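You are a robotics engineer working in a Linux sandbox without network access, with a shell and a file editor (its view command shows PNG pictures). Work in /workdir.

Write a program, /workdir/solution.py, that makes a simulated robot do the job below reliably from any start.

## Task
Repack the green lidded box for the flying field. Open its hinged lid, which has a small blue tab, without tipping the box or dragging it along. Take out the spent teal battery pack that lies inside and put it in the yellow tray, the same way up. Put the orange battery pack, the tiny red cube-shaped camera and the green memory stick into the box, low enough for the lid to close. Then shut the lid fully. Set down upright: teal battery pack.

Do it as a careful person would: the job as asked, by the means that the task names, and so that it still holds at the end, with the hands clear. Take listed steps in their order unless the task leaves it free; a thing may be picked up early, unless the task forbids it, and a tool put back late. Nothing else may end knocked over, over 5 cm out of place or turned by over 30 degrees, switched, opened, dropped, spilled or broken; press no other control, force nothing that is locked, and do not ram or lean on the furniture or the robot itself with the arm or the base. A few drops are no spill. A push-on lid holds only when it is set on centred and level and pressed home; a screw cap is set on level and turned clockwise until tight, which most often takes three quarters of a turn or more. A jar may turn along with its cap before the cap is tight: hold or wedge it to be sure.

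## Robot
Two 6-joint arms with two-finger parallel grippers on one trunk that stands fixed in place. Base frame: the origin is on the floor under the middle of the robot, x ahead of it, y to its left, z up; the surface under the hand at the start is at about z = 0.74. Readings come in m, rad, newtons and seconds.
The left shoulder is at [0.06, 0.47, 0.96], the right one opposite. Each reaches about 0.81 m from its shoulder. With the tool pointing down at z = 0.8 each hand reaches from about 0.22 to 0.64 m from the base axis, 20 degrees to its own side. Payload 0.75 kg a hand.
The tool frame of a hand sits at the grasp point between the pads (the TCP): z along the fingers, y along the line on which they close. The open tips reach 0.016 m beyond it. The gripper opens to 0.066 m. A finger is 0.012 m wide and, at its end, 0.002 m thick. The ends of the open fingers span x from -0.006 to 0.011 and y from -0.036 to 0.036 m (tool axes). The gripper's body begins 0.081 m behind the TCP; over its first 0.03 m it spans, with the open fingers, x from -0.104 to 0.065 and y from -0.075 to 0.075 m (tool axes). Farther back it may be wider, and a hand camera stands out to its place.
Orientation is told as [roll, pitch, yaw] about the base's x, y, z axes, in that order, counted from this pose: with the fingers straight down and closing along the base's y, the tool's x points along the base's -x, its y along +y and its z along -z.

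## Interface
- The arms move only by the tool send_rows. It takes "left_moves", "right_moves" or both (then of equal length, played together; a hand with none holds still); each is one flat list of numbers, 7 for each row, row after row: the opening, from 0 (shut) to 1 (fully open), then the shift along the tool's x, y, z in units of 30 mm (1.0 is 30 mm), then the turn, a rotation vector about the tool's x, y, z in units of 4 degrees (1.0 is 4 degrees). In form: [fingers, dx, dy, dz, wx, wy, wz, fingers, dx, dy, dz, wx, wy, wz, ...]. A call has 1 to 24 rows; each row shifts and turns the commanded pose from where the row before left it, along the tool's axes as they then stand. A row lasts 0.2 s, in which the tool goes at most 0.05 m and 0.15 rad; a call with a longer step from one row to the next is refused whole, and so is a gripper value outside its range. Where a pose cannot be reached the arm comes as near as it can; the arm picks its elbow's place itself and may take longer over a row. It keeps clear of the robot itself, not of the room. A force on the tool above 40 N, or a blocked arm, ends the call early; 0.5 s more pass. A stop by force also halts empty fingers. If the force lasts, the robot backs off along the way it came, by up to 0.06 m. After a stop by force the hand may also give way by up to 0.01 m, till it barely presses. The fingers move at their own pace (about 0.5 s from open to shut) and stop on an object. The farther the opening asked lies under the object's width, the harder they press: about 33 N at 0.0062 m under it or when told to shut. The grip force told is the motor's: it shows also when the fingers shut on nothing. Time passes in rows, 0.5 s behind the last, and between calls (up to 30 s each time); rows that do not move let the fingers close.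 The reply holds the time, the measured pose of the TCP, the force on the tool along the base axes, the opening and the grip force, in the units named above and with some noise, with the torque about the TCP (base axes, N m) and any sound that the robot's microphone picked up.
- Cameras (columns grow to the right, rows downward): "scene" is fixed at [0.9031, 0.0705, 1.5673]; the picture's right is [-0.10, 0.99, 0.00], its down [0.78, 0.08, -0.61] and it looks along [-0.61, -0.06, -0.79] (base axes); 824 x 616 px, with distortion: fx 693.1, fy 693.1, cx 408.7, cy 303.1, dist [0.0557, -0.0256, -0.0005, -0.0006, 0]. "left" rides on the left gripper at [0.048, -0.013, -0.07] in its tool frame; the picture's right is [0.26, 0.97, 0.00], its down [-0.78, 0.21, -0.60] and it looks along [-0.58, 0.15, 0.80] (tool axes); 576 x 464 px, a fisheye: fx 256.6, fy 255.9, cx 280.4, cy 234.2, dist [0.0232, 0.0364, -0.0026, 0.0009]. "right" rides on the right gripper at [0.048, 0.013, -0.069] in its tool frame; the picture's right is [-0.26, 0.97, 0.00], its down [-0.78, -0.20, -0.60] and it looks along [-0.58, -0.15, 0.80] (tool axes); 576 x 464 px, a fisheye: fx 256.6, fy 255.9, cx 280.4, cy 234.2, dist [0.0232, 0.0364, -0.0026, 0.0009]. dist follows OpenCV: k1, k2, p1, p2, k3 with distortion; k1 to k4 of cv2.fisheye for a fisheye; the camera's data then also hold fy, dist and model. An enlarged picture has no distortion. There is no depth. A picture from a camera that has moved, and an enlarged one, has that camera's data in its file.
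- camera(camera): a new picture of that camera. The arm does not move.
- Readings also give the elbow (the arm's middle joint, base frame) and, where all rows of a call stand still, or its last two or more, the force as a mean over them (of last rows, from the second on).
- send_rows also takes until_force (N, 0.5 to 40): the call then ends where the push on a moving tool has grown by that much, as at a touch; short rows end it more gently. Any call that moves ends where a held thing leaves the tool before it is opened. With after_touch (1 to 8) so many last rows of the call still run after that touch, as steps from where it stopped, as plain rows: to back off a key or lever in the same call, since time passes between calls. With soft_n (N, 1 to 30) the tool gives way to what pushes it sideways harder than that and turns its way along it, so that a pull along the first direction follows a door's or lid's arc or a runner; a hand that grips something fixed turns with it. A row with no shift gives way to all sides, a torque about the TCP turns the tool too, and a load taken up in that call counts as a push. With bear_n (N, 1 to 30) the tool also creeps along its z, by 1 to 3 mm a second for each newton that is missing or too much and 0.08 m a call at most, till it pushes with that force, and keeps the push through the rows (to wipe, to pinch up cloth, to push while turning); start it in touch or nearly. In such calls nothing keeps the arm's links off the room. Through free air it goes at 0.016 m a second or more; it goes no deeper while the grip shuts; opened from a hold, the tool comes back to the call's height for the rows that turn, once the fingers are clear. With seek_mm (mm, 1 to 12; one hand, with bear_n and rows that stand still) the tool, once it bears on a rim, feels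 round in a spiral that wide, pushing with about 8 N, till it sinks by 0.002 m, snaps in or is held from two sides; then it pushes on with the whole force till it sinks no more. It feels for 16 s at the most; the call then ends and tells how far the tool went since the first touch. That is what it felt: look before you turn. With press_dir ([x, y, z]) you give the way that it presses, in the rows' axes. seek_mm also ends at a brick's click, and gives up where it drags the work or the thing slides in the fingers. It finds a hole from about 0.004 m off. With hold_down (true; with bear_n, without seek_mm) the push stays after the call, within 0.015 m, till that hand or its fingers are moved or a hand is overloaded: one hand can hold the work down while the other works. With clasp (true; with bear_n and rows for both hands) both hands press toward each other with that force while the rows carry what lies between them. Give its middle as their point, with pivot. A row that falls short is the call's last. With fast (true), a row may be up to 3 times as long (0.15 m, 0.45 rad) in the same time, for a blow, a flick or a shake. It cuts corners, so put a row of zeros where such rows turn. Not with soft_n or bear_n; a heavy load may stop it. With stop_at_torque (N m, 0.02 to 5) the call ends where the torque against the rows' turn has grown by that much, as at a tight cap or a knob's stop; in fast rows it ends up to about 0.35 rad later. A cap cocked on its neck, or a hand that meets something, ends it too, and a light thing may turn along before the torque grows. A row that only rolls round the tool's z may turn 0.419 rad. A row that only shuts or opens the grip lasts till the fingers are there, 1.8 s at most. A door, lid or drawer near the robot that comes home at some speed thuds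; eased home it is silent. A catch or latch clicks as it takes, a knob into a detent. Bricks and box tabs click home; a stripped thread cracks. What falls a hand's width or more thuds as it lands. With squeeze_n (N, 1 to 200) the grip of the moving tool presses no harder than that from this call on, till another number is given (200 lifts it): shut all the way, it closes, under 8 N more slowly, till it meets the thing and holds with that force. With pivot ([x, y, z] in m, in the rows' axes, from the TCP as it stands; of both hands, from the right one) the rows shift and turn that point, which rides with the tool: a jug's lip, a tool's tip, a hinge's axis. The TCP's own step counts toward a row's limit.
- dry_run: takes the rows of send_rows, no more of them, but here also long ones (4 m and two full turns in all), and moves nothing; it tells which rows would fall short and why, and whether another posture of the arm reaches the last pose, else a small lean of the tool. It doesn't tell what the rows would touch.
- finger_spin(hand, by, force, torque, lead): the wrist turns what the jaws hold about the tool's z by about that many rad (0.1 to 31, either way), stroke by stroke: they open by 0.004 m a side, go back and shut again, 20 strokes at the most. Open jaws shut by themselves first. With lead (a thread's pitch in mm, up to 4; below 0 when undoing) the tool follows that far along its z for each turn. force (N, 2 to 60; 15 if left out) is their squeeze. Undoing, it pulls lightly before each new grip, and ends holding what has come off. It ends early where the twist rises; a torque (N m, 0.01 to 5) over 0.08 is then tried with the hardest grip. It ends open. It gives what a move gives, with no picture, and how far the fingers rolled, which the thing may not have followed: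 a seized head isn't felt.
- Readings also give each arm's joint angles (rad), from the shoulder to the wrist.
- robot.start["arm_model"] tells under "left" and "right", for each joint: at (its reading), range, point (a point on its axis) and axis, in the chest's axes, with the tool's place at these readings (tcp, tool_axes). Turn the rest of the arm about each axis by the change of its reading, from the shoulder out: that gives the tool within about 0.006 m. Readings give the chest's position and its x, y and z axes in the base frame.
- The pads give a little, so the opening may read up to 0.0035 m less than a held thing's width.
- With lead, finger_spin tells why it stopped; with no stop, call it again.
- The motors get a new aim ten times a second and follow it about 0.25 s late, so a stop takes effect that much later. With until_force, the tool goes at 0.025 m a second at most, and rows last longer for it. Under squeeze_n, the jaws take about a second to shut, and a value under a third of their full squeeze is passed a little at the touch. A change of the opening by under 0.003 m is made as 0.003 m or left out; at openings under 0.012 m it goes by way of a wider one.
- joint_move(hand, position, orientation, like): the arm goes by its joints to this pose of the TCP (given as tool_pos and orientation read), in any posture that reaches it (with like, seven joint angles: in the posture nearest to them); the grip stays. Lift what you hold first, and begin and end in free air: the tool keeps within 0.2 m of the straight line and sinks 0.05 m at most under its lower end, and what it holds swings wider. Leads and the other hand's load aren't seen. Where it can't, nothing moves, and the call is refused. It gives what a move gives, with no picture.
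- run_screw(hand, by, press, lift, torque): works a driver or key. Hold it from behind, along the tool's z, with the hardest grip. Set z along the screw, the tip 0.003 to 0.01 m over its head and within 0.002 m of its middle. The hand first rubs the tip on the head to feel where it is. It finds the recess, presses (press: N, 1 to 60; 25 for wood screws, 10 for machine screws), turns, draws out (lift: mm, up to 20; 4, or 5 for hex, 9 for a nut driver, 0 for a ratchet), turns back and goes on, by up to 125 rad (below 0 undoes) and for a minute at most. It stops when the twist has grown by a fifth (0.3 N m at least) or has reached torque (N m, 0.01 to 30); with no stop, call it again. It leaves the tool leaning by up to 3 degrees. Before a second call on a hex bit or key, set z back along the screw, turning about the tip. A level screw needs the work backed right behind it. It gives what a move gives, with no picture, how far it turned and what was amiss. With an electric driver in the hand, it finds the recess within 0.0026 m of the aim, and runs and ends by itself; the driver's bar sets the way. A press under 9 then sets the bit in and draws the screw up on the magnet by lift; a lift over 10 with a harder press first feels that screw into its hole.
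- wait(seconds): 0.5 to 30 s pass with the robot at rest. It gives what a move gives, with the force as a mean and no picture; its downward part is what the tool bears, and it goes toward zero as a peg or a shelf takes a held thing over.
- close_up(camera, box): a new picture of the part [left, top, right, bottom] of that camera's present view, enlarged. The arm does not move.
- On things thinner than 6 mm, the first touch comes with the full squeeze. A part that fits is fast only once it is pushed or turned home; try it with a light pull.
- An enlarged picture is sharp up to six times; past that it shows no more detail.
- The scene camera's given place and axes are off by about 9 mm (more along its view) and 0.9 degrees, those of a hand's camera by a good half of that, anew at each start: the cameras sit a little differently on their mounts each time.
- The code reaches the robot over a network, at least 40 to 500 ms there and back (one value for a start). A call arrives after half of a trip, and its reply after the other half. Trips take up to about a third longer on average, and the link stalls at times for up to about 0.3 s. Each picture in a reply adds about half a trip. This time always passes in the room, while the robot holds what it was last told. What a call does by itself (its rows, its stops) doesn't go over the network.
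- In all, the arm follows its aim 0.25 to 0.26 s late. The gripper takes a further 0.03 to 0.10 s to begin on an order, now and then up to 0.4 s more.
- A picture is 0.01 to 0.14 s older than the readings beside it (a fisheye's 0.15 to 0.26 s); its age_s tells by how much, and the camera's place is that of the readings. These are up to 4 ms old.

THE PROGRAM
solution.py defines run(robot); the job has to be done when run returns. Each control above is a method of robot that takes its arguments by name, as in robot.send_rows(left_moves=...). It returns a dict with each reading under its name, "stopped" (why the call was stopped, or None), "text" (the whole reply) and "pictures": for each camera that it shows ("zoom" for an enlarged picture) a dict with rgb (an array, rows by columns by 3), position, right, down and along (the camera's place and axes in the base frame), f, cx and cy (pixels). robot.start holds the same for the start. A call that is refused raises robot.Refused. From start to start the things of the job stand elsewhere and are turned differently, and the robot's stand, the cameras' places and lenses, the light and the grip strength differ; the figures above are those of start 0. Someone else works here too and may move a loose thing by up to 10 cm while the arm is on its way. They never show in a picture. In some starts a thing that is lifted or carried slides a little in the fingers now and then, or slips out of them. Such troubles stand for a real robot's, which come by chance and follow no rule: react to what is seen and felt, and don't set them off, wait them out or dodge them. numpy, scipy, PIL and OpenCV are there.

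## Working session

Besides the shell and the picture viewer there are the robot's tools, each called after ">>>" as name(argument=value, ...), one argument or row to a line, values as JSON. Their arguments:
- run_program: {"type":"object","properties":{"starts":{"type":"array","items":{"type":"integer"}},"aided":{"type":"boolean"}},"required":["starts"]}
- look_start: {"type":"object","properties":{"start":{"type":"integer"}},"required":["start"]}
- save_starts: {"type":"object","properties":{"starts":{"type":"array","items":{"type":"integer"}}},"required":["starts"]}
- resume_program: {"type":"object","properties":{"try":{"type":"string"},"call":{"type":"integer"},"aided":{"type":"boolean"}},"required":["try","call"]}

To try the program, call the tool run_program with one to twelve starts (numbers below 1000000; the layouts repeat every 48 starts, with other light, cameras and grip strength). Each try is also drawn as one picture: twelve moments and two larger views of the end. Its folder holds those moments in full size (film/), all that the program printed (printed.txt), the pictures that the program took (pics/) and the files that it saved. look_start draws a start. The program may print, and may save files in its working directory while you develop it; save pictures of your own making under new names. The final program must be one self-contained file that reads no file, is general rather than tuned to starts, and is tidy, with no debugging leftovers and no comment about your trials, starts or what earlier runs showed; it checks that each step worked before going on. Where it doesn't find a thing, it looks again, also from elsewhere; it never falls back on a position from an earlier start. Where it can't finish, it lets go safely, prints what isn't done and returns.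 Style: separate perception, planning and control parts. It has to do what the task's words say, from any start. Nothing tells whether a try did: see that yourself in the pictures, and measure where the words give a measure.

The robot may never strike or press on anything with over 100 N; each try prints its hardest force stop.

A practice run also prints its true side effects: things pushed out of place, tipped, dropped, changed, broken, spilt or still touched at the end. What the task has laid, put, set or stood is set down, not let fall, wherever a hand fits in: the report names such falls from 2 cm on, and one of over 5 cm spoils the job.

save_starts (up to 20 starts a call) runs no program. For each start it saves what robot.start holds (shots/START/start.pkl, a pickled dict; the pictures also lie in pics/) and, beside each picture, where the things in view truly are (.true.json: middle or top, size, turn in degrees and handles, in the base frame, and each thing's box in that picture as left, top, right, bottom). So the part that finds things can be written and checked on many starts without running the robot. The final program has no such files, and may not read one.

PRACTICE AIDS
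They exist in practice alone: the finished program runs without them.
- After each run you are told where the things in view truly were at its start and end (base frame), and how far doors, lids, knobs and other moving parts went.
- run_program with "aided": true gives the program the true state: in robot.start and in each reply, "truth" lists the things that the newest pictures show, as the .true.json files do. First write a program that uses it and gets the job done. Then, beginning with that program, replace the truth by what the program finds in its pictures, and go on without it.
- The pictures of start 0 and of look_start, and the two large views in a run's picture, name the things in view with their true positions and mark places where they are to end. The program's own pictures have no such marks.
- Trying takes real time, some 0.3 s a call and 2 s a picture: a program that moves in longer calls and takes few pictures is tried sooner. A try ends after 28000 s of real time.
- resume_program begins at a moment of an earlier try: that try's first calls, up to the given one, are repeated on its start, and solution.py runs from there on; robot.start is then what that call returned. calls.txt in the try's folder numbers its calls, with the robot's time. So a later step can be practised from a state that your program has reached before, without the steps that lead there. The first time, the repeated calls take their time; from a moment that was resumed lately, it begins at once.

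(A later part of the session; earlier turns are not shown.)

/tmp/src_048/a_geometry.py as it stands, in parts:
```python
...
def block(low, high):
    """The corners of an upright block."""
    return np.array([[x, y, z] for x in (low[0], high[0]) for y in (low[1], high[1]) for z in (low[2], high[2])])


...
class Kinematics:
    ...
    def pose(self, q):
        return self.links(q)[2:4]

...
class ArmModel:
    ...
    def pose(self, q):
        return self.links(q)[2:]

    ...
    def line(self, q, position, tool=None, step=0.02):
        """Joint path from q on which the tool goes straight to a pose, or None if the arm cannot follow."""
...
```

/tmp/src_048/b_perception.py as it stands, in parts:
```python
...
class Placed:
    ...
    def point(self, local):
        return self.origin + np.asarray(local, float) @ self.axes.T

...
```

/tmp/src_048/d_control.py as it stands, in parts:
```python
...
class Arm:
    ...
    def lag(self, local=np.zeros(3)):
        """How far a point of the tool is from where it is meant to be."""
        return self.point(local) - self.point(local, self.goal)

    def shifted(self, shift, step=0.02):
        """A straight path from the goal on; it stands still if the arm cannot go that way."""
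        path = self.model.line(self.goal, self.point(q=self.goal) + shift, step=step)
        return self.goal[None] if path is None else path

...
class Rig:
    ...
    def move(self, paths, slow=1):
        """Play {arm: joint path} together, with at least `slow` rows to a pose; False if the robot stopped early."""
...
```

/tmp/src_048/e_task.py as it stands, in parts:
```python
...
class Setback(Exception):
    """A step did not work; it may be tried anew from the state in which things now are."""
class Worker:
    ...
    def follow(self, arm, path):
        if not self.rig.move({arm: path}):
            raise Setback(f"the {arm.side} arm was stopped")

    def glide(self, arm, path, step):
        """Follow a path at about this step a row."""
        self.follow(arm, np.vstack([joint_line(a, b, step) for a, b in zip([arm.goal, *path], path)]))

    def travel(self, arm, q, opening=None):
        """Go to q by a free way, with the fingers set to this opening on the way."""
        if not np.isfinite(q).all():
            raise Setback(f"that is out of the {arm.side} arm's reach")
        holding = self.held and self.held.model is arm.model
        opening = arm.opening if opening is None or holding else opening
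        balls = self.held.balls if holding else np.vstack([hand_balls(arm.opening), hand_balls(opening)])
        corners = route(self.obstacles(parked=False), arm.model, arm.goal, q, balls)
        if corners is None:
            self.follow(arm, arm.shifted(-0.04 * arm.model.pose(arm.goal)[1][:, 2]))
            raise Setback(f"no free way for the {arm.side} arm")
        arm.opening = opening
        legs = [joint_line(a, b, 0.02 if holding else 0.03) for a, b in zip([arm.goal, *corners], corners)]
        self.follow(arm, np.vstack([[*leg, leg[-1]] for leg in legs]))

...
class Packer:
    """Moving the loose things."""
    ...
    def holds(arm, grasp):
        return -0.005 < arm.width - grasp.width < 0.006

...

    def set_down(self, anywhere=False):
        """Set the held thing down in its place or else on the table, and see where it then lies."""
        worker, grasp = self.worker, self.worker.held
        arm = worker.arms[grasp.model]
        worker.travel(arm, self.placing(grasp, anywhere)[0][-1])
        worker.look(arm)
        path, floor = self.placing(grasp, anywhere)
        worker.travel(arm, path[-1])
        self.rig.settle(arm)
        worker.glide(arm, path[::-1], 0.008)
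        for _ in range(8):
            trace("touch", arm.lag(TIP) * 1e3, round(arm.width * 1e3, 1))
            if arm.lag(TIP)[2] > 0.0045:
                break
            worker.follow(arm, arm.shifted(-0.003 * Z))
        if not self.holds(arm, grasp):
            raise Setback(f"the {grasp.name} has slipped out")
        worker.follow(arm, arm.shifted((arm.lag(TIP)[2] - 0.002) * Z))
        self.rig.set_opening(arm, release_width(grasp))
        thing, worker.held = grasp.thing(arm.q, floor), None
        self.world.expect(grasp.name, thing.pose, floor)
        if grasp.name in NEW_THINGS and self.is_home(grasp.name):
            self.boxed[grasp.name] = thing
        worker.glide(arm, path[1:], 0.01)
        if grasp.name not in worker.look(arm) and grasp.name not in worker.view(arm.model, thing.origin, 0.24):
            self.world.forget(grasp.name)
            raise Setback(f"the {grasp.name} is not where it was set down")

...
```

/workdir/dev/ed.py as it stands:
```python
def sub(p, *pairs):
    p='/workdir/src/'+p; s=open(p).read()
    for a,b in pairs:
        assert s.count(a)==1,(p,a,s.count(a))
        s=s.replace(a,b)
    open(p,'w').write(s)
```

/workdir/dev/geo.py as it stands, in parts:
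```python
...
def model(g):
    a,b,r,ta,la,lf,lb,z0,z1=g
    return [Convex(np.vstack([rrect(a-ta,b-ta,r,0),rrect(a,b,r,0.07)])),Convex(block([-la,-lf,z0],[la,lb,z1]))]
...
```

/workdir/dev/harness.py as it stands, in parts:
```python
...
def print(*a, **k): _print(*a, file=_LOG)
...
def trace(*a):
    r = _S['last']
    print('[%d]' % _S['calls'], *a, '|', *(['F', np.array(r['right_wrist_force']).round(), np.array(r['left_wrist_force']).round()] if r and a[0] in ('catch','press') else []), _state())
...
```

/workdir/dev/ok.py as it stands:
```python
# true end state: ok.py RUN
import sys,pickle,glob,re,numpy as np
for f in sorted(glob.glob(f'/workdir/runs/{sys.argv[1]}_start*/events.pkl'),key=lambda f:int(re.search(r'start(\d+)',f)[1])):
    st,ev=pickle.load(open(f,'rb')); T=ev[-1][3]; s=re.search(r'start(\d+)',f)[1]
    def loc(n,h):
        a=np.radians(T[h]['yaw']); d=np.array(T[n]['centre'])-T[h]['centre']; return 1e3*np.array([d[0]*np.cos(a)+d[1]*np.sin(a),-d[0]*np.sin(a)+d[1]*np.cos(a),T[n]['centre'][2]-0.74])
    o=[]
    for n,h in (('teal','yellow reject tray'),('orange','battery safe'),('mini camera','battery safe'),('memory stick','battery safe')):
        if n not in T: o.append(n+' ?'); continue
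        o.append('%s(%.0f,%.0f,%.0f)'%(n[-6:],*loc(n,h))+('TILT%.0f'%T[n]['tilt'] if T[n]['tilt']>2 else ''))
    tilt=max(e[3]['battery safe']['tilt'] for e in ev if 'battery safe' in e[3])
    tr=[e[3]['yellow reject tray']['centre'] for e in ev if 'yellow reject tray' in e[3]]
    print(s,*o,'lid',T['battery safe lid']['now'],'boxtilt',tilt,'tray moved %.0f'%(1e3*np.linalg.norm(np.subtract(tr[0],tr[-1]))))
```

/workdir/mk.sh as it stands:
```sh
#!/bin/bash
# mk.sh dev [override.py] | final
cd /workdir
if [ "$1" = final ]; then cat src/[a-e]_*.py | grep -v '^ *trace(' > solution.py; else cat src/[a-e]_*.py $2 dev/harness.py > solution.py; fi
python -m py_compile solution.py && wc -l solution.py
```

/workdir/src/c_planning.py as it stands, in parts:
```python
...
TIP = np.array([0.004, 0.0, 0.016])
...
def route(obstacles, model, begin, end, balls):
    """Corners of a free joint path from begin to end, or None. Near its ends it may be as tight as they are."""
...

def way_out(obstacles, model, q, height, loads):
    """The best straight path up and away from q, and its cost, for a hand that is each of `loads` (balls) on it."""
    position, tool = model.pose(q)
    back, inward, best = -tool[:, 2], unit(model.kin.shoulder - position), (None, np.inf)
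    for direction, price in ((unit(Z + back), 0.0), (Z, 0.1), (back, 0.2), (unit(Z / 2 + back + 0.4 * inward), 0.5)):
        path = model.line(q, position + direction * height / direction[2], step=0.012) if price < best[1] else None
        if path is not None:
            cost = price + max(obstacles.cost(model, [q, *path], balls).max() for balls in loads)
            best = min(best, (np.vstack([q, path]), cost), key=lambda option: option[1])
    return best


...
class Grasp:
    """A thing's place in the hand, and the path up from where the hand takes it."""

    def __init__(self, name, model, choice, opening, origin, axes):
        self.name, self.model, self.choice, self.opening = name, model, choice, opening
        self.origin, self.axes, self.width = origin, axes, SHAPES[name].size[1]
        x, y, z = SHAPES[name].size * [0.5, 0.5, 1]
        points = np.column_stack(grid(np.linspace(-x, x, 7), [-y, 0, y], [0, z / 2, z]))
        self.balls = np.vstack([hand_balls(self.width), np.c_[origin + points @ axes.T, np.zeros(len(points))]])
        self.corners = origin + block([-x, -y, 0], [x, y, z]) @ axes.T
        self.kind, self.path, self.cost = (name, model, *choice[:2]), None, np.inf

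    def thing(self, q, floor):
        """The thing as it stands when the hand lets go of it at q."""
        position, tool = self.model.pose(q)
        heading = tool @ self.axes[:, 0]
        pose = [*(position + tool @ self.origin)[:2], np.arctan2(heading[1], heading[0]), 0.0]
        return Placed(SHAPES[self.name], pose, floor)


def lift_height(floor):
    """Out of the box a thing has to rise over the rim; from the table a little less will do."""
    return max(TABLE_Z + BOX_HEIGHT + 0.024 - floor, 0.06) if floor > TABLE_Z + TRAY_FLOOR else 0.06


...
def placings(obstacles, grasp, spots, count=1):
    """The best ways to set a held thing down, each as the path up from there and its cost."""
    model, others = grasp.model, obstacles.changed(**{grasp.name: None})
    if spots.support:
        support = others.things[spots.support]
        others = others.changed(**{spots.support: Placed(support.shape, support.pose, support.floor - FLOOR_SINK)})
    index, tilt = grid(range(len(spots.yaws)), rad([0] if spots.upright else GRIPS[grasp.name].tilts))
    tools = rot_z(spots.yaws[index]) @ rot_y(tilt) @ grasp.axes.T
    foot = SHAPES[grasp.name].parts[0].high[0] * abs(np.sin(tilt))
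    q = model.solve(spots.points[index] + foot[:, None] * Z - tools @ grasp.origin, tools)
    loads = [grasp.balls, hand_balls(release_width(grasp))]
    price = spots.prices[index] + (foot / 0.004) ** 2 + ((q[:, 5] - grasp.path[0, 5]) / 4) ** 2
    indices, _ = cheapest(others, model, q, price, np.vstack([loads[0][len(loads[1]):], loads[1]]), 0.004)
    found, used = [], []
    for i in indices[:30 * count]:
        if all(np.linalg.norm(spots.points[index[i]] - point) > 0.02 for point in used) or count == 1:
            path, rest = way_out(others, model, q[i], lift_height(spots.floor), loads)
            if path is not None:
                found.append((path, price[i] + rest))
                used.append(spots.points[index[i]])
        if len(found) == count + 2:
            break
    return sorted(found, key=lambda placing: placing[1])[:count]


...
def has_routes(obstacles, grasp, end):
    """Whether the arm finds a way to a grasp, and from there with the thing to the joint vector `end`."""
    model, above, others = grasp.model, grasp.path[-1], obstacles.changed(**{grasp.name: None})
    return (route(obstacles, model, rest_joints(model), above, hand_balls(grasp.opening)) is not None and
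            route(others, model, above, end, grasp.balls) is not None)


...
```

```bash
cd /workdir/dev && grep -n "grasp.balls\|held.balls\|\.balls" ../src/*.py | cut -c1-170 && python - <<'E'
from ed import sub
sub('c_planning.py',
('''def way_out(obstacles, model, q, height, loads):
    """The best straight path up and away from q, and its cost, for a hand that is each of `loads` (balls) on it."""
''','''def way_out(obstacles, model, q, height, loads, slant_price=0.0):
    """The best straight path up and away from q, and its cost, for a hand that is each of `loads` (balls) on it."""
'''),
('''        path = model.line(q, position + direction * height / direction[2], step=0.012) if price < best[1] else None
''','''        price += slant_price * (1 - direction[2] ** 2)
        path = model.line(q, position + direction * height / direction[2], step=0.012) if price < best[1] else None
'''),
('''way_out(others, model, q[i], lift_height(spots.floor), loads)''','''way_out(others, model, q[i], lift_height(spots.floor), loads, slant_price=6.0)'''),
('''    """A thing's place in the hand, and the path up from where the hand takes it."""
''','''    """A thing's place in the hand, and the path up from where the hand takes it.
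    The thing may slide down in the fingers by as much as their `depth`; `swept` leaves room for half of that."""
'''),
('''        self.corners = origin + block([-x, -y, 0], [x, y, z]) @ axes.T
''','''        self.depth = z - (TIP - origin) @ axes[:, 2]
        lowered = origin + (points[points[:, 2] == 0] - self.depth / 2 * Z) @ axes.T
        self.swept = np.vstack([self.balls, np.c_[lowered, np.zeros(len(lowered))]])
        self.corners = origin + block([-x, -y, 0], [x, y, z]) @ axes.T
'''),
('''route(others, model, above, end, grasp.balls)''','''route(others, model, above, end, grasp.swept)'''))
sub('e_task.py',
('''balls = self.held.balls if holding''','''balls = self.held.swept if holding'''),
('''    def set_down(self, anywhere=False):
''','''    def lower(self, arm, grasp, path):
        """Go down a path, at last by feel, till the held thing bears: if it has slid in the fingers, that is sooner
        than planned. Returns the way back up."""
        corners = [*path[::-1], 2 * path[0] - path[1], 3 * path[0] - 2 * path[1]]
        poses = np.vstack([np.linspace(a, b, 5)[1:] for a, b in zip(corners, corners[1:])])
        clear = arm.model.pose(poses)[0][:, 2] > arm.point(q=path[0])[2] + grasp.depth + 0.003
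        self.worker.follow(arm, poses[clear])
        free_lag, lowest = max(arm.lag(TIP)[2], 0.0005), np.inf
        trace("free", arm.lag(TIP) * 1e3, round(grasp.depth * 1e3))
        for q in poses[~clear]:
            moved = self.rig.move({arm: [q]})
            lowest = min(lowest, arm.point()[2])
            trace("feel", round((arm.point(q=q) - arm.point(q=path[0]))[2] * 1e3), arm.lag(TIP) * 1e3, round(arm.width * 1e3, 1))
            if not moved or arm.lag(TIP)[2] > free_lag + 0.004:
                break
        if not self.holds(arm, grasp):
            raise Setback(f"the {grasp.name} has slipped out")
        self.worker.follow(arm, arm.shifted((lowest - 0.002 - arm.point(q=arm.goal)[2]) * Z))
        return path[arm.model.pose(path)[0][:, 2] > lowest + 0.005]

    def set_down(self, anywhere=False):
'''),
('''        worker.glide(arm, path[::-1], 0.008)
        for _ in range(8):
            trace("touch", arm.lag(TIP) * 1e3, round(arm.width * 1e3, 1))
            if arm.lag(TIP)[2] > 0.0045:
                break
            worker.follow(arm, arm.shifted(-0.003 * Z))
        if not self.holds(arm, grasp):
            raise Setback(f"the {grasp.name} has slipped out")
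        worker.follow(arm, arm.shifted((arm.lag(TIP)[2] - 0.002) * Z))
''','''        way_up = self.lower(arm, grasp, path)
'''),
('''        worker.glide(arm, path[1:], 0.01)
        if grasp.name not in''','''        worker.glide(arm, way_up, 0.01)
        if grasp.name not in'''))
E
cat sims.sh; sed -n 1,80p sim.py
```

```text
../src/c_planning.py:258:        self.balls = np.vstack([hand_balls(self.width), np.c_[origin + points @ axes.T, np.zeros(len(points))]])
../src/c_planning.py:317:        grasp.path, rest = way_out(others, model, q[i], lift_height(thing.floor), [hand_balls(opening[i]), grasp.balls])
../src/c_planning.py:390:    loads = [grasp.balls, hand_balls(release_width(grasp))]
../src/c_planning.py:428:            route(others, model, above, end, grasp.balls) is not None)
../src/e_task.py:51:        balls = self.held.balls if holding else np.vstack([hand_balls(arm.opening), hand_balls(opening)])
#!/bin/bash
# sims.sh tag "mode seed" ...
tag=$1; shift; export OMP_NUM_THREADS=1; cd /workdir/dev
for h in 0 1; do ( for ms in "$@"; do python sim.py $ms $(seq $h 2 47); done > /tmp/sim_${tag}_$h.txt 2>&1 ) & done; wait
# paper runs: sim.py mode seed layouts...   mode: plain | move | slip
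from load import *
mode,seed=sys.argv[1],int(sys.argv[2]); TEAL=pickle.load(open('/tmp/teal.pkl','rb'))
def setup(s,r):
    st=start(s); ms=[ArmModel(st,k) for k in('left','right')]; T=allthings(s); th={}; cl=Clutter()
    pic=Picture(st['pictures']['scene']); cl.add(pic,[]); cl.heights[:]=0; cl.bare=cl.table.copy(); tall=np.zeros_like(cl.heights)
    for t in T:
        n={v:k for k,v in NAMES.items()}.get(t['name'])
        if 'size' not in t: continue
        c=np.array(t['centre'][:2]); y=rad(t['yaw'])
        if n=='camera': y-=np.pi/2; c=c-0.0055*np.array([np.cos(y),np.sin(y)])
        if n: th[n]=Placed(SHAPES[n],[*(c+r.normal(0,0.002,2)),y+r.normal(0,0.01),0])
        else:
            m=np.linalg.norm(cl.feet[...,:2]-c,axis=2)<max(t['size'][:2])/2+0.008; tall[m]=np.maximum(tall[m],t['size'][2]+0.02)
    cl.heights=np.maximum(tall,ndimage.grey_dilation(tall*(tall>0.05),structure=cl.BERTH)); cl.bare&=cl.heights==0
    return ms,th,cl
def free(th,cl,name,p):
    x,y=SHAPES[name].size[:2]/2*[0.85,1]; pts=p.point(np.column_stack(grid(np.linspace(-x,x,5),[-y,0,y],[0])))
    if cl.height_at(pts).max()>0 or cl.edge_distance(pts).min()<0.006 or pts[:,0].min()<0.185: return False
    return not any(n!=name and t.floor==TABLE_Z and np.all(abs(t.local(pts)[:,:2])<t.shape.size[:2]/2+MARGIN,1).any() for n,t in th.items())
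MARGIN=0.003 if mode=='slip' else 0.01
def one(s):
    r=np.random.default_rng(seed*100+s); ms,th,cl=setup(s,r); log=[]; O=lambda:Obstacles(dict(th),cl,{m:rest_joints(m) for m in ms})
    if len(th)<5: return 'missing '+str(list(th)),True
    sh=[m.kin.shoulder for m in ms]; home=lambda n:n in th and (th[n].floor==TABLE_Z+TRAY_FLOOR if n=='teal pack' else th[n].floor>=TABLE_Z+BOX_FLOOR)
    def homes(n):
        if n=='teal pack': return [spots_in_tray(th['tray'])]
        h=[spots_in_box(th['box'],n,sum(o!=n and not home(o) for o in NEW_THINGS),sh)]
        return h+[spots_on_pack(th['orange pack'])] if n=='stick' and home('orange pack') else h
    def do(t,n):
        for sp in ([t.spots] if t.staged else homes(n),):
            f=[(c,p,k.floor) for k in sp for p,c in placings(O(),t.grasp,k)]
        c,p,fl=min(f,key=lambda x:x[0]); old=th[n]; new=t.grasp.thing(p[0],fl)
        rt=[route(O().changed(**{n:None}) if 0 else O(),t.grasp.model,rest_joints(t.grasp.model),t.grasp.path[-1],hand_balls(t.grasp.opening)),route(O().changed(**{n:None}),t.grasp.model,t.grasp.path[-1],p[-1],t.grasp.balls)]
        th[n]=new; rt.append(route(O(),t.grasp.model,p[-1],rest_joints(t.grasp.model),hand_balls(release_width(t.grasp))))
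        log.append('%s:%s%.1f/%.1f%s%s'%(n[:3],t.grasp.model.side[0].upper(),t.grasp.cost,t.cost,'S'*t.staged,''.join('!route%d'%i for i,x in enumerate(rt) if x is None)))
        if n==victim and mode=='slip' and not done:
            for _ in range(200):
                a=r.uniform(0,1); xy=old.origin[:2]*(1-a)+new.origin[:2]*a+r.normal(0,0.025,2); p=Placed(SHAPES[n],[*xy,r.uniform(0,6.28),0])
                if free(th,cl,n,p): th[n]=p; done.append(1); log.append('SLIP(%.0f,%.0f,%.0f)'%(*xy*1e3,np.degrees(p.pose[2]))); break
    victim=r.choice(['teal pack',*NEW_THINGS] if mode=='slip' else NEW_THINGS); done=[]
    for n in NEW_THINGS:
        t=early_transfer(O(),n,ms,homes(n))
        if t: do(t,n)
    c=catch_braces(O(),ms)[2]; log.append('catch%.1f'%c)
    b=th['box']; th['box']=b=Placed(b.shape,b.pose+[r.uniform(-.009,0),r.uniform(.001,.007),rad(r.uniform(1.5,4)),LID_OPEN+rad(r.uniform(-1,3))])
    x,y,a=TEAL.get(s,(0,0,0)); th['teal pack']=Placed(SHAPES['teal pack'],[b.pose[0]+x,b.pose[1]+y,rad(a),0],TABLE_Z+BOX_FLOOR)
    for n in ('teal pack',*NEW_THINGS):
        if mode=='move' and n==victim:
            for _ in range(200):
                d=rot_z(r.uniform(0,6.28))@X*r.uniform(.03,.1); p=Placed(SHAPES[n],th[n].pose+[*d[:2],r.normal(0,.4),0])
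                if free(th,cl,n,p): th[n]=p; log.append('MOVE %s(%.0f,%.0f,%.0f)'%(n[:3],*p.pose[:2]*1e3,np.degrees(p.pose[2]))); break
        for k in range(7):
            if home(n): break
            o=O(); opts=all_grasps(o,n,ms); t=best_transfer(o,opts,ms,homes(n))
            if t.grasp: do(t,n); continue
            st=freeing_stroke(o,n,ms)
            if st is None or st.path is None: break
            p,tl=st.model.pose(st.path); tip=p+tl@TIP; low=tip[tip[:,2]<tip[:,2].min()+0.001]; d=low[-1]-low[0]; d*=1-0.012/np.linalg.norm(d)
            th[n]=Placed(th[n].shape,th[n].pose+[*d[:2],r.normal(0,.15),0],th[n].floor); log.append('nudge%.1f'%st.cost)
        if not home(n):
            pickle.dump(dict(st={k:v for k,v in start(s).items() if k!='pictures'},errors={m.side:m.errors for m in ms},things={k:(t.pose,t.floor) for k,t in th.items()},clutter={**cl.__dict__,'bounds':[]}),open(f'/tmp/st_{mode}{seed}_{s}.pkl','wb'))
            return ' '.join(log)+' FAIL '+n+(' nograsp' if not opts else ' notransfer'),False
    return ' '.join(log),True
for s in map(int,sys.argv[3:]):
    t0=time.time(); l,ok=one(s); print(mode,seed,s,l,'%.0fs'%(time.time()-t0),flush=True)
```

```bash
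cd /workdir/dev && python - <<'E'
from ed import sub
sub('e_task.py',('''max(arm.lag(TIP)[2], 0.0005), np.inf''','''max(arm.lag(TIP)[2], 0.0005), arm.point()[2]'''))
E
sed -i 's/p\[-1\],t.grasp.balls)/p[-1],t.grasp.swept)/' sim.py && cat > ov_early.py <<'E'

# development test: plan each descent too deep, as if the thing hung lower in the fingers
_lower = Packer.lower
def _deep(self, arm, grasp, path):
    k = 0.75 * grasp.depth / 0.012
    extra = [path[0] + j * (path[0] - path[1]) for j in np.linspace(k, 0, int(k) + 2)[:-1]]
    return _lower(self, arm, grasp, np.vstack([extra, path]))
Packer.lower = _deep
E
cd .. && ./mk.sh dev dev/ov_early.py && cat dev/load.py | head -20 && (timeout 560 dev/sims.sh sw "plain 3"; cat /tmp/sim_sw_*.txt | wc -l; grep -c "" /tmp/sim_sw_0.txt; grep "FAIL\|route\|Error" /tmp/sim_sw_*.txt | cut -c1-220)
```

```text
2404 solution.py
import pickle,time,sys,json,glob
for _f in sorted(glob.glob('/workdir/src/[a-e]_*.py')):
    exec(compile(open(_f).read(),_f,'exec'))
from tru import allthings,start
np.set_printoptions(suppress=True,linewidth=220,precision=1)
NAMES={'box':'battery safe','tray':'yellow reject tray','orange pack':'battery pack','camera':'mini camera','stick':'memory stick'}
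def draw(pic,world,scale=1):
    im=np.ascontiguousarray(np.clip(pic.rgb[...,::-1]*200,0,255).astype('uint8')); im=cv2.resize(im,None,fx=scale,fy=scale,interpolation=cv2.INTER_CUBIC)
    for n in world.floors:
        for c,_ in world[n].outlines(pic.eye):
            rim=np.linspace(c,np.roll(c,-1,0),8,endpoint=False,axis=1)
            cv2.polylines(im,[np.rint(((pic.pixels(rim)+.5)*scale-.5)*8).astype(np.int32)],True,(255,0,255) if n in pic.found else (255,255,0),1,cv2.LINE_AA,3)
    return im
def errs(world,T,rel=True):
    out={}
    for n,t in NAMES.items():
        if t not in T: continue
        if n not in world: out[n]=None; continue
        p=world[n].pose; out[n]=np.r_[(p[:2]-T[t]['centre'][:2])*1e3,np.degrees(wrap(p[2]-rad(T[t]['yaw']),min(np.pi,SHAPES[n].symmetry)))]
    return out
30
13
```

```bash
cd /workdir; pgrep -af sim.py; cat /tmp/sim_sw_*.txt | wc -l; grep "FAIL\|route\|Error" /tmp/sim_sw_*.txt | cut -c1-220; cat /tmp/sim_sw_0.txt | cut -c1-150 | head -16; ls /tmp/sim_*; grep -c "_deep" solution.py
```

```text
30
plain 3 0 ora:L0.0/12.5S cam:L0.6/10.2S catch0.0 tea:R4.4/5.0 ora:R2.3/11.5 cam:R0.3/7.7 sti:L0.5/15.0S sti:R3.6/13.6 67s
plain 3 2 catch0.0 tea:R5.2/5.8 ora:R3.7/10.2 cam:L1.6/8.3 sti:L0.9/6.4 48s
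plain 3 4 catch0.0 tea:R4.7/5.2 ora:R1.9/9.1 cam:L3.7/12.0 sti:L1.3/8.2 67s
plain 3 6 catch0.0 tea:R2.5/3.1 ora:R1.9/8.0 cam:L0.6/7.3 sti:R1.6/4.2 51s
plain 3 8 catch0.0 tea:R2.3/3.2 ora:R1.0/6.7 cam:R0.8/5.5 sti:R0.2/1.8 22s
plain 3 10 catch0.3 tea:R3.1/3.5 ora:R1.1/7.8 cam:L0.0/7.7S cam:R0.0/7.5 sti:R0.1/6.6 36s
plain 3 12 catch0.0 tea:R2.1/2.4 ora:R0.6/7.4 cam:L1.0/11.2 sti:R1.0/3.5 28s
plain 3 14 catch0.0 tea:R1.2/1.6 ora:R1.2/8.1 cam:L1.2/7.0 sti:R3.6/4.5 27s
plain 3 16 catch0.3 tea:R3.9/4.7 ora:R1.7/9.5 cam:R1.0/7.7 sti:R0.6/7.8 38s
plain 3 18 catch0.0 tea:L0.7/2.7S tea:R0.0/0.1 ora:L0.6/3.5 cam:L0.6/2.8 sti:L2.4/4.2 16s
plain 3 20 catch0.0 tea:R0.3/0.4 ora:R0.6/4.3 cam:R2.1/4.7 sti:L0.6/1.5S sti:R0.6/0.8 16s
plain 3 22 catch0.4 tea:R5.2/5.4 ora:L1.0/10.7 cam:L0.1/7.3 sti:L5.6/15.4 87s
plain 3 24 sti:L6.3/14.2S catch0.9 tea:R2.0/2.3 ora:R1.8/8.9 cam:R1.8/7.1 sti:R0.8/1.7 28s
/tmp/sim_a_0.txt
/tmp/sim_a_1.txt
/tmp/sim_r48_0.txt
/tmp/sim_r48_1.txt
/tmp/sim_r48b_0.txt
/tmp/sim_r48b_1.txt
/tmp/sim_sw_0.txt
/tmp/sim_sw_1.txt
2
```

>>> run_program(
  starts=[138,144,136,143],
  aided=true,
)

```text
start 138: the program ran to its end; ended at 546 s after 297 calls; force stops 0; side effects: none; picture: runs/056_start138/film.png
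truly, at the start (base frame, m): battery safe lid middle [0.46, -0.089, 0.813], turned to -0.0 degrees (shut 0.0, open 115.0); yellow reject tray middle [0.278, -0.251, 0.75], turned -171.0 degrees; battery pack middle [0.266, -0.147, 0.759], turned 179.0 degrees; battery safe middle [0.46, -0.088, 0.775], turned 0.0 degrees; mini camera middle [0.296, 0.163, 0.749], turned -103.0 degrees; memory stick middle [0.256, -0.058, 0.744], turned 29.0 degrees; capacitor middle [0.279, 0.282, 0.751], turned 45.0 degrees
truly, at the end (base frame, m): battery safe lid middle [0.458, -0.084, 0.813], turned to -0.0 degrees (shut 0.0, open 115.0); battery pack middle [0.277, -0.252, 0.766], turned -6.0 degrees; yellow reject tray middle [0.279, -0.25, 0.75], turned -171.0 degrees; battery safe middle [0.458, -0.084, 0.775], turned 2.0 degrees; mini camera middle [0.448, -0.069, 0.753], turned 91.0 degrees; memory stick middle [0.406, -0.104, 0.748], turned 2.0 degrees; paper cup middle [0.401, 0.345, 0.786], turned 133.0 degrees; capacitor middle [0.279, 0.282, 0.751], turned 45.0 degrees; half-built quadcopter middle [0.563, 0.434, 0.758], turned 63.0 degrees; speed controller middle [0.444, 0.568, 0.743], turned 31.0 degrees; power lead middle [0.34, 0.612, 0.744], turned -82.0 degrees
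truly, parts that move: battery safe lid turns from 0 (shut) to 115 (open) degrees: -0 at the start, -0 to 106.4 on the way, -0 at the end

start 144: the program ran to its end; ended at 696 s after 351 calls; force stops 0; side effects: none; picture: runs/056_start144/film.png
truly, at the start (base frame, m): battery safe lid middle [0.544, -0.001, 0.813], turned to -0.0 degrees (shut 0.0, open 115.0); yellow reject tray middle [0.263, -0.174, 0.75], turned -85.0 degrees; battery pack middle [0.247, 0.045, 0.759], turned -154.0 degrees; battery safe middle [0.544, 0.0, 0.775], turned 0.0 degrees; mini camera middle [0.489, 0.128, 0.749], turned -119.0 degrees; memory stick middle [0.389, 0.197, 0.744], turned 147.0 degrees; capacitor middle [0.279, 0.332, 0.751], turned 45.0 degrees; paper cup middle [0.401, 0.395, 0.786], turned 133.0 degrees; capacitor middle [0.337, 0.453, 0.751], turned 96.0 degrees
truly, at the end (base frame, m): battery safe lid middle [0.538, 0.002, 0.813], turned to -0.0 degrees (shut 0.0, open 115.0); battery pack middle [0.264, -0.172, 0.766], turned 104.0 degrees; yellow reject tray middle [0.264, -0.173, 0.75], turned -85.0 degrees; battery pack middle [0.548, 0.022, 0.763], turned -147.0 degrees; battery safe middle [0.538, 0.003, 0.775], turned 2.0 degrees; memory stick middle [0.533, 0.012, 0.786], turned -147.0 degrees; paper cup middle [0.401, 0.395, 0.786], turned 133.0 degrees; capacitor middle [0.337, 0.453, 0.751], turned 96.0 degrees; capacitor middle [0.279, 0.332, 0.751], turned 45.0 degrees; half-built quadcopter middle [0.563, 0.484, 0.758], turned 63.0 degrees; power lead middle [0.339, 0.662, 0.744], turned -82.0 degrees
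truly, parts that move: battery safe lid turns from 0 (shut) to 115 (open) degrees: -0 at the start, -0 to 105.6 on the way, -0 at the end

start 136: the program ran to its end; ended at 564 s after 291 calls; force stops 0; side effects: none; picture: runs/056_start136/film.png
truly, at the start (base frame, m): battery safe lid middle [0.41, -0.165, 0.813], turned to -0.0 degrees (shut 0.0, open 115.0); yellow reject tray middle [0.269, -0.322, 0.75], turned 178.0 degrees; battery pack middle [0.235, -0.155, 0.759], turned 90.0 degrees; battery safe middle [0.41, -0.164, 0.775], turned 0.0 degrees; mini camera middle [0.34, 0.06, 0.749], turned 147.0 degrees; memory stick middle [0.256, -0.008, 0.744], turned -87.0 degrees; speed controller middle [0.394, 0.518, 0.743], turned 31.0 degrees; paper cup middle [0.351, 0.295, 0.786], turned 133.0 degrees; half-built quadcopter middle [0.513, 0.384, 0.758], turned 63.0 degrees; capacitor middle [0.287, 0.353, 0.751], turned 96.0 degrees; power lead middle [0.29, 0.562, 0.744], turned -82.0 degrees; power lead middle [0.534, 0.6, 0.744], turned -26.0 degrees; capacitor middle [0.229, 0.232, 0.751], turned 45.0 degrees; flight controller middle [0.682, 0.547, 0.743], turned -25.0 degrees
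truly, at the end (base frame, m): battery safe lid middle [0.408, -0.16, 0.813], turned to -0.0 degrees (shut 0.0, open 115.0); battery pack middle [0.27, -0.323, 0.766], turned -2.0 degrees; yellow reject tray middle [0.27, -0.322, 0.75], turned 178.0 degrees; battery safe middle [0.408, -0.159, 0.775], turned 3.0 degrees; memory stick middle [0.387, -0.139, 0.748], turned 17.0 degrees; paper cup middle [0.351, 0.295, 0.786], turned 133.0 degrees; capacitor middle [0.287, 0.353, 0.751], turned 96.0 degrees; speed controller middle [0.394, 0.518, 0.743], turned 31.0 degrees; half-built quadcopter middle [0.513, 0.384, 0.758], turned 63.0 degrees; power lead middle [0.29, 0.562, 0.744], turned -82.0 degrees; capacitor middle [0.229, 0.232, 0.751], turned 45.0 degrees; power lead middle [0.534, 0.6, 0.744], turned -26.0 degrees
truly, parts that move: battery safe lid turns from 0 (shut) to 115 (open) degrees: -0 at the start, -0 to 105.5 on the way, -0 at the end

start 143: the program ran to its end; ended at 580 s after 296 calls; force stops 0; side effects: none; picture: runs/056_start143/film.png
truly, at the start (base frame, m): battery safe lid middle [0.46, -0.079, 0.813], turned to -0.0 degrees (shut 0.0, open 115.0); yellow reject tray middle [0.419, -0.282, 0.75], turned 33.0 degrees; battery pack middle [0.257, -0.123, 0.759], turned -36.0 degrees; battery safe middle [0.46, -0.078, 0.775], turned 0.0 degrees; mini camera middle [0.273, 0.161, 0.749], turned -101.0 degrees; memory stick middle [0.247, 0.007, 0.744], turned 139.0 degrees; capacitor middle [0.279, 0.282, 0.751], turned 45.0 degrees; paper cup middle [0.401, 0.345, 0.786], turned 133.0 degrees
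truly, at the end (base frame, m): battery safe lid middle [0.46, -0.076, 0.813], turned to -0.0 degrees (shut 0.0, open 115.0); battery pack middle [0.419, -0.278, 0.766], turned -147.0 degrees; yellow reject tray middle [0.419, -0.282, 0.75], turned 33.0 degrees; battery pack middle [0.515, -0.071, 0.763], turned -116.0 degrees; battery safe middle [0.46, -0.076, 0.775], turned 3.0 degrees; mini camera middle [0.449, -0.045, 0.753], turned -41.0 degrees; memory stick middle [0.387, -0.096, 0.748], turned -177.0 degrees; paper cup middle [0.401, 0.345, 0.786], turned 133.0 degrees; capacitor middle [0.337, 0.403, 0.751], turned 96.0 degrees; capacitor middle [0.279, 0.282, 0.751], turned 45.0 degrees; half-built quadcopter middle [0.563, 0.434, 0.758], turned 63.0 degrees; speed controller middle [0.444, 0.568, 0.743], turned 31.0 degrees; power lead middle [0.339, 0.612, 0.744], turned -82.0 degrees
truly, parts that move: battery safe lid turns from 0 (shut) to 115 (open) degrees: -0 at the start, -0 to 106 on the way, -0 at the end
```

```bash
cd /workdir && cat > dev/fl.py <<'E'
# lowering summary: fl.py RUN
import re,glob,sys,numpy as np
for f in sorted(glob.glob(f'/workdir/runs/{sys.argv[1]}_*/log.txt')):
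    print(f.split('/')[-2]); out=None
    for l in list(open(f))+['[0] pick end']:
        m=re.match(r'\[\d+\] pick (\w+)',l)
        if (m or ' free ' in l) and out: print('  ',out); out=None
        if m: name=m.group(1)
        m=re.match(r'\[\d+\] free \[(.*?)\] (\d+)',l)
        if m: out='%-6s d%s free %.1f |'%(name,m.group(2),float(m.group(1).split()[2]))
        m=re.match(r'\[\d+\] feel (-?\d+) \[(.*?)\]',l)
        if m: out+=' %s:%.1f'%(m.group(1),float(m.group(2).split()[2]))
        if 'SETBACK' in l or '!! stop' in l: print('   ',l[:110].strip())
E
python dev/fl.py $(ls runs | tail -1 | cut -c1-3); python dev/ok.py $(ls runs | tail -1 | cut -c1-3)
```

```text
056_start136
   teal   d26 free -0.3 | 28:-0.1 25:0.4 22:-0.4 19:0.4 17:2.0 14:3.6 12:6.0
    [121] SETBACK the orange pack does not lie as planned  | box [-2.  4.  0.] y3 t0 lid 105.4
   orange d11 free -1.0 | 13:-1.1 10:-0.8 7:1.1 6:2.3 4:4.0 2:5.9
   camera d9 free 0.6 | 12:0.9 9:0.1 6:-0.1 5:0.9 3:2.5 2:3.9 0:5.4
   stick  d3 free 0.2 | 5:-0.4 2:1.2 2:1.8 1:2.3 1:2.9 0:3.6 -1:4.1 -1:4.8
   stick  d3 free 0.1 | 5:0.3 2:1.9 2:2.4 1:3.0 1:3.5 0:4.0 -1:4.6
056_start138
   teal   d25 free -1.5 | 26:-1.3 23:-1.3 21:-1.0 18:-1.1 16:-0.5 14:1.2 12:2.7 10:4.8
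   orange d23 free 1.3 | 25:1.0 22:0.9 19:0.2 17:1.4 14:3.6 12:5.4
   camera d16 free -1.9 | 18:-1.8 15:-1.3 12:1.4 9:4.2 6:7.1
   camera d13 free -0.4 | 15:0.4 12:-0.4 10:0.7 7:3.2 5:5.4
   stick  d6 free -0.7 | 7:1.3 4:4.1 3:4.8
056_start143
   teal   d25 free 1.3 | 28:0.8 25:1.1 23:1.2 20:1.3 18:1.4 15:2.1 14:3.9 12:5.5
   orange d23 free 1.1 | 25:0.1 22:0.7 19:0.7 16:2.8 14:4.8 12:6.7
   camera d14 free -1.2 | 16:-0.6 14:-1.0 11:-1.6 9:-0.7 7:-2.7 4:-1.4 2:-0.5 0:1.9 -2:4.1 -5:6.1
   camera d12 free -2.5 | 14:-2.0 11:-1.7 8:-0.2 6:1.8 4:4.0 2:5.9
   stick  d7 free 1.2 | 8:1.7 5:1.3 4:2.4 2:3.6 1:4.9 0:6.0
056_start144
   orange d25 free 0.7 | 28:0.9 25:0.3 22:0.2 19:-0.4 16:1.5 14:3.9 12:6.2
   camera d12 free 1.5 | 12:1.1 9:1.0 7:2.4 4:4.3 2:6.5
   teal   d15 free 0.2 | 17:0.7 14:0.9 11:1.6 8:4.6
   orange d23 free 2.5 | 24:1.4 21:3.4 19:0.9 16:3.8 14:5.8 12:8.1
   camera d12 free 1.9 | 14:0.9 11:0.1 8:1.4 6:2.9 4:4.8 2:6.9
   stick  d6 free 1.2 | 7:0.8 4:1.7 3:2.8 2:3.8 1:4.9 0:6.0
   stick  d4 free 0.4 | 6:0.8 3:2.9 2:3.4 1:4.1 1:4.8
136 teal(-0,1,26) orange(59,-19,23) camera(-76,-41,13)  stick(-20,21,8) lid -0.0 boxtilt 1 tray moved 1
138 teal(2,2,26) orange(63,19,23) camera(-9,15,13)  stick(-53,-18,8) lid -0.0 boxtilt 1 tray moved 1
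143 teal(2,3,26) orange(55,2,23) camera(-9,32,13)  stick(-74,-16,8) lid -0.0 boxtilt 1 tray moved 0
144 teal(-1,0,26) orange(11,19,23) camera(-58,7,13)  stick(-5,9,46) lid -0.0 boxtilt 1 tray moved 1
```

```bash
cd /workdir && ./mk.sh final && grep -c "trace\|_tb\|_deep" solution.py; awk 'length>120' solution.py; grep -n -A22 "def lower" solution.py; rm -rf /tmp/src_057; cp -r src /tmp/src_057; cp solution.py /tmp/final_057.py
```

```text
2318 solution.py
0
2226:    def lower(self, arm, grasp, path):
2227-        """Go down a path, at last by feel, till the held thing bears: if it has slid in the fingers, that is sooner
2228-        than planned. Returns the way back up."""
2229-        corners = [*path[::-1], 2 * path[0] - path[1], 3 * path[0] - 2 * path[1]]
2230-        poses = np.vstack([np.linspace(a, b, 5)[1:] for a, b in zip(corners, corners[1:])])
2231-        clear = arm.model.pose(poses)[0][:, 2] > arm.point(q=path[0])[2] + grasp.depth + 0.003
2232-        self.worker.follow(arm, poses[clear])
2233-        free_lag, lowest = max(arm.lag(TIP)[2], 0.0005), arm.point()[2]
2234-        for q in poses[~clear]:
2235-            moved = self.rig.move({arm: [q]})
2236-            lowest = min(lowest, arm.point()[2])
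2237-            if not moved or arm.lag(TIP)[2] > free_lag + 0.004:
2238-                break
2239-        if not self.holds(arm, grasp):
2240-            raise Setback(f"the {grasp.name} has slipped out")
2241-        self.worker.follow(arm, arm.shifted((lowest - 0.002 - arm.point(q=arm.goal)[2]) * Z))
2242-        return path[arm.model.pose(path)[0][:, 2] > lowest + 0.005]
2243-
2244-    def set_down(self, anywhere=False):
2245-        """Set the held thing down in its place or else on the table, and see where it then lies."""
2246-        worker, grasp = self.worker, self.worker.held
2247-        arm = worker.arms[grasp.model]
2248-        worker.travel(arm, self.placing(grasp, anywhere)[0][-1])
```

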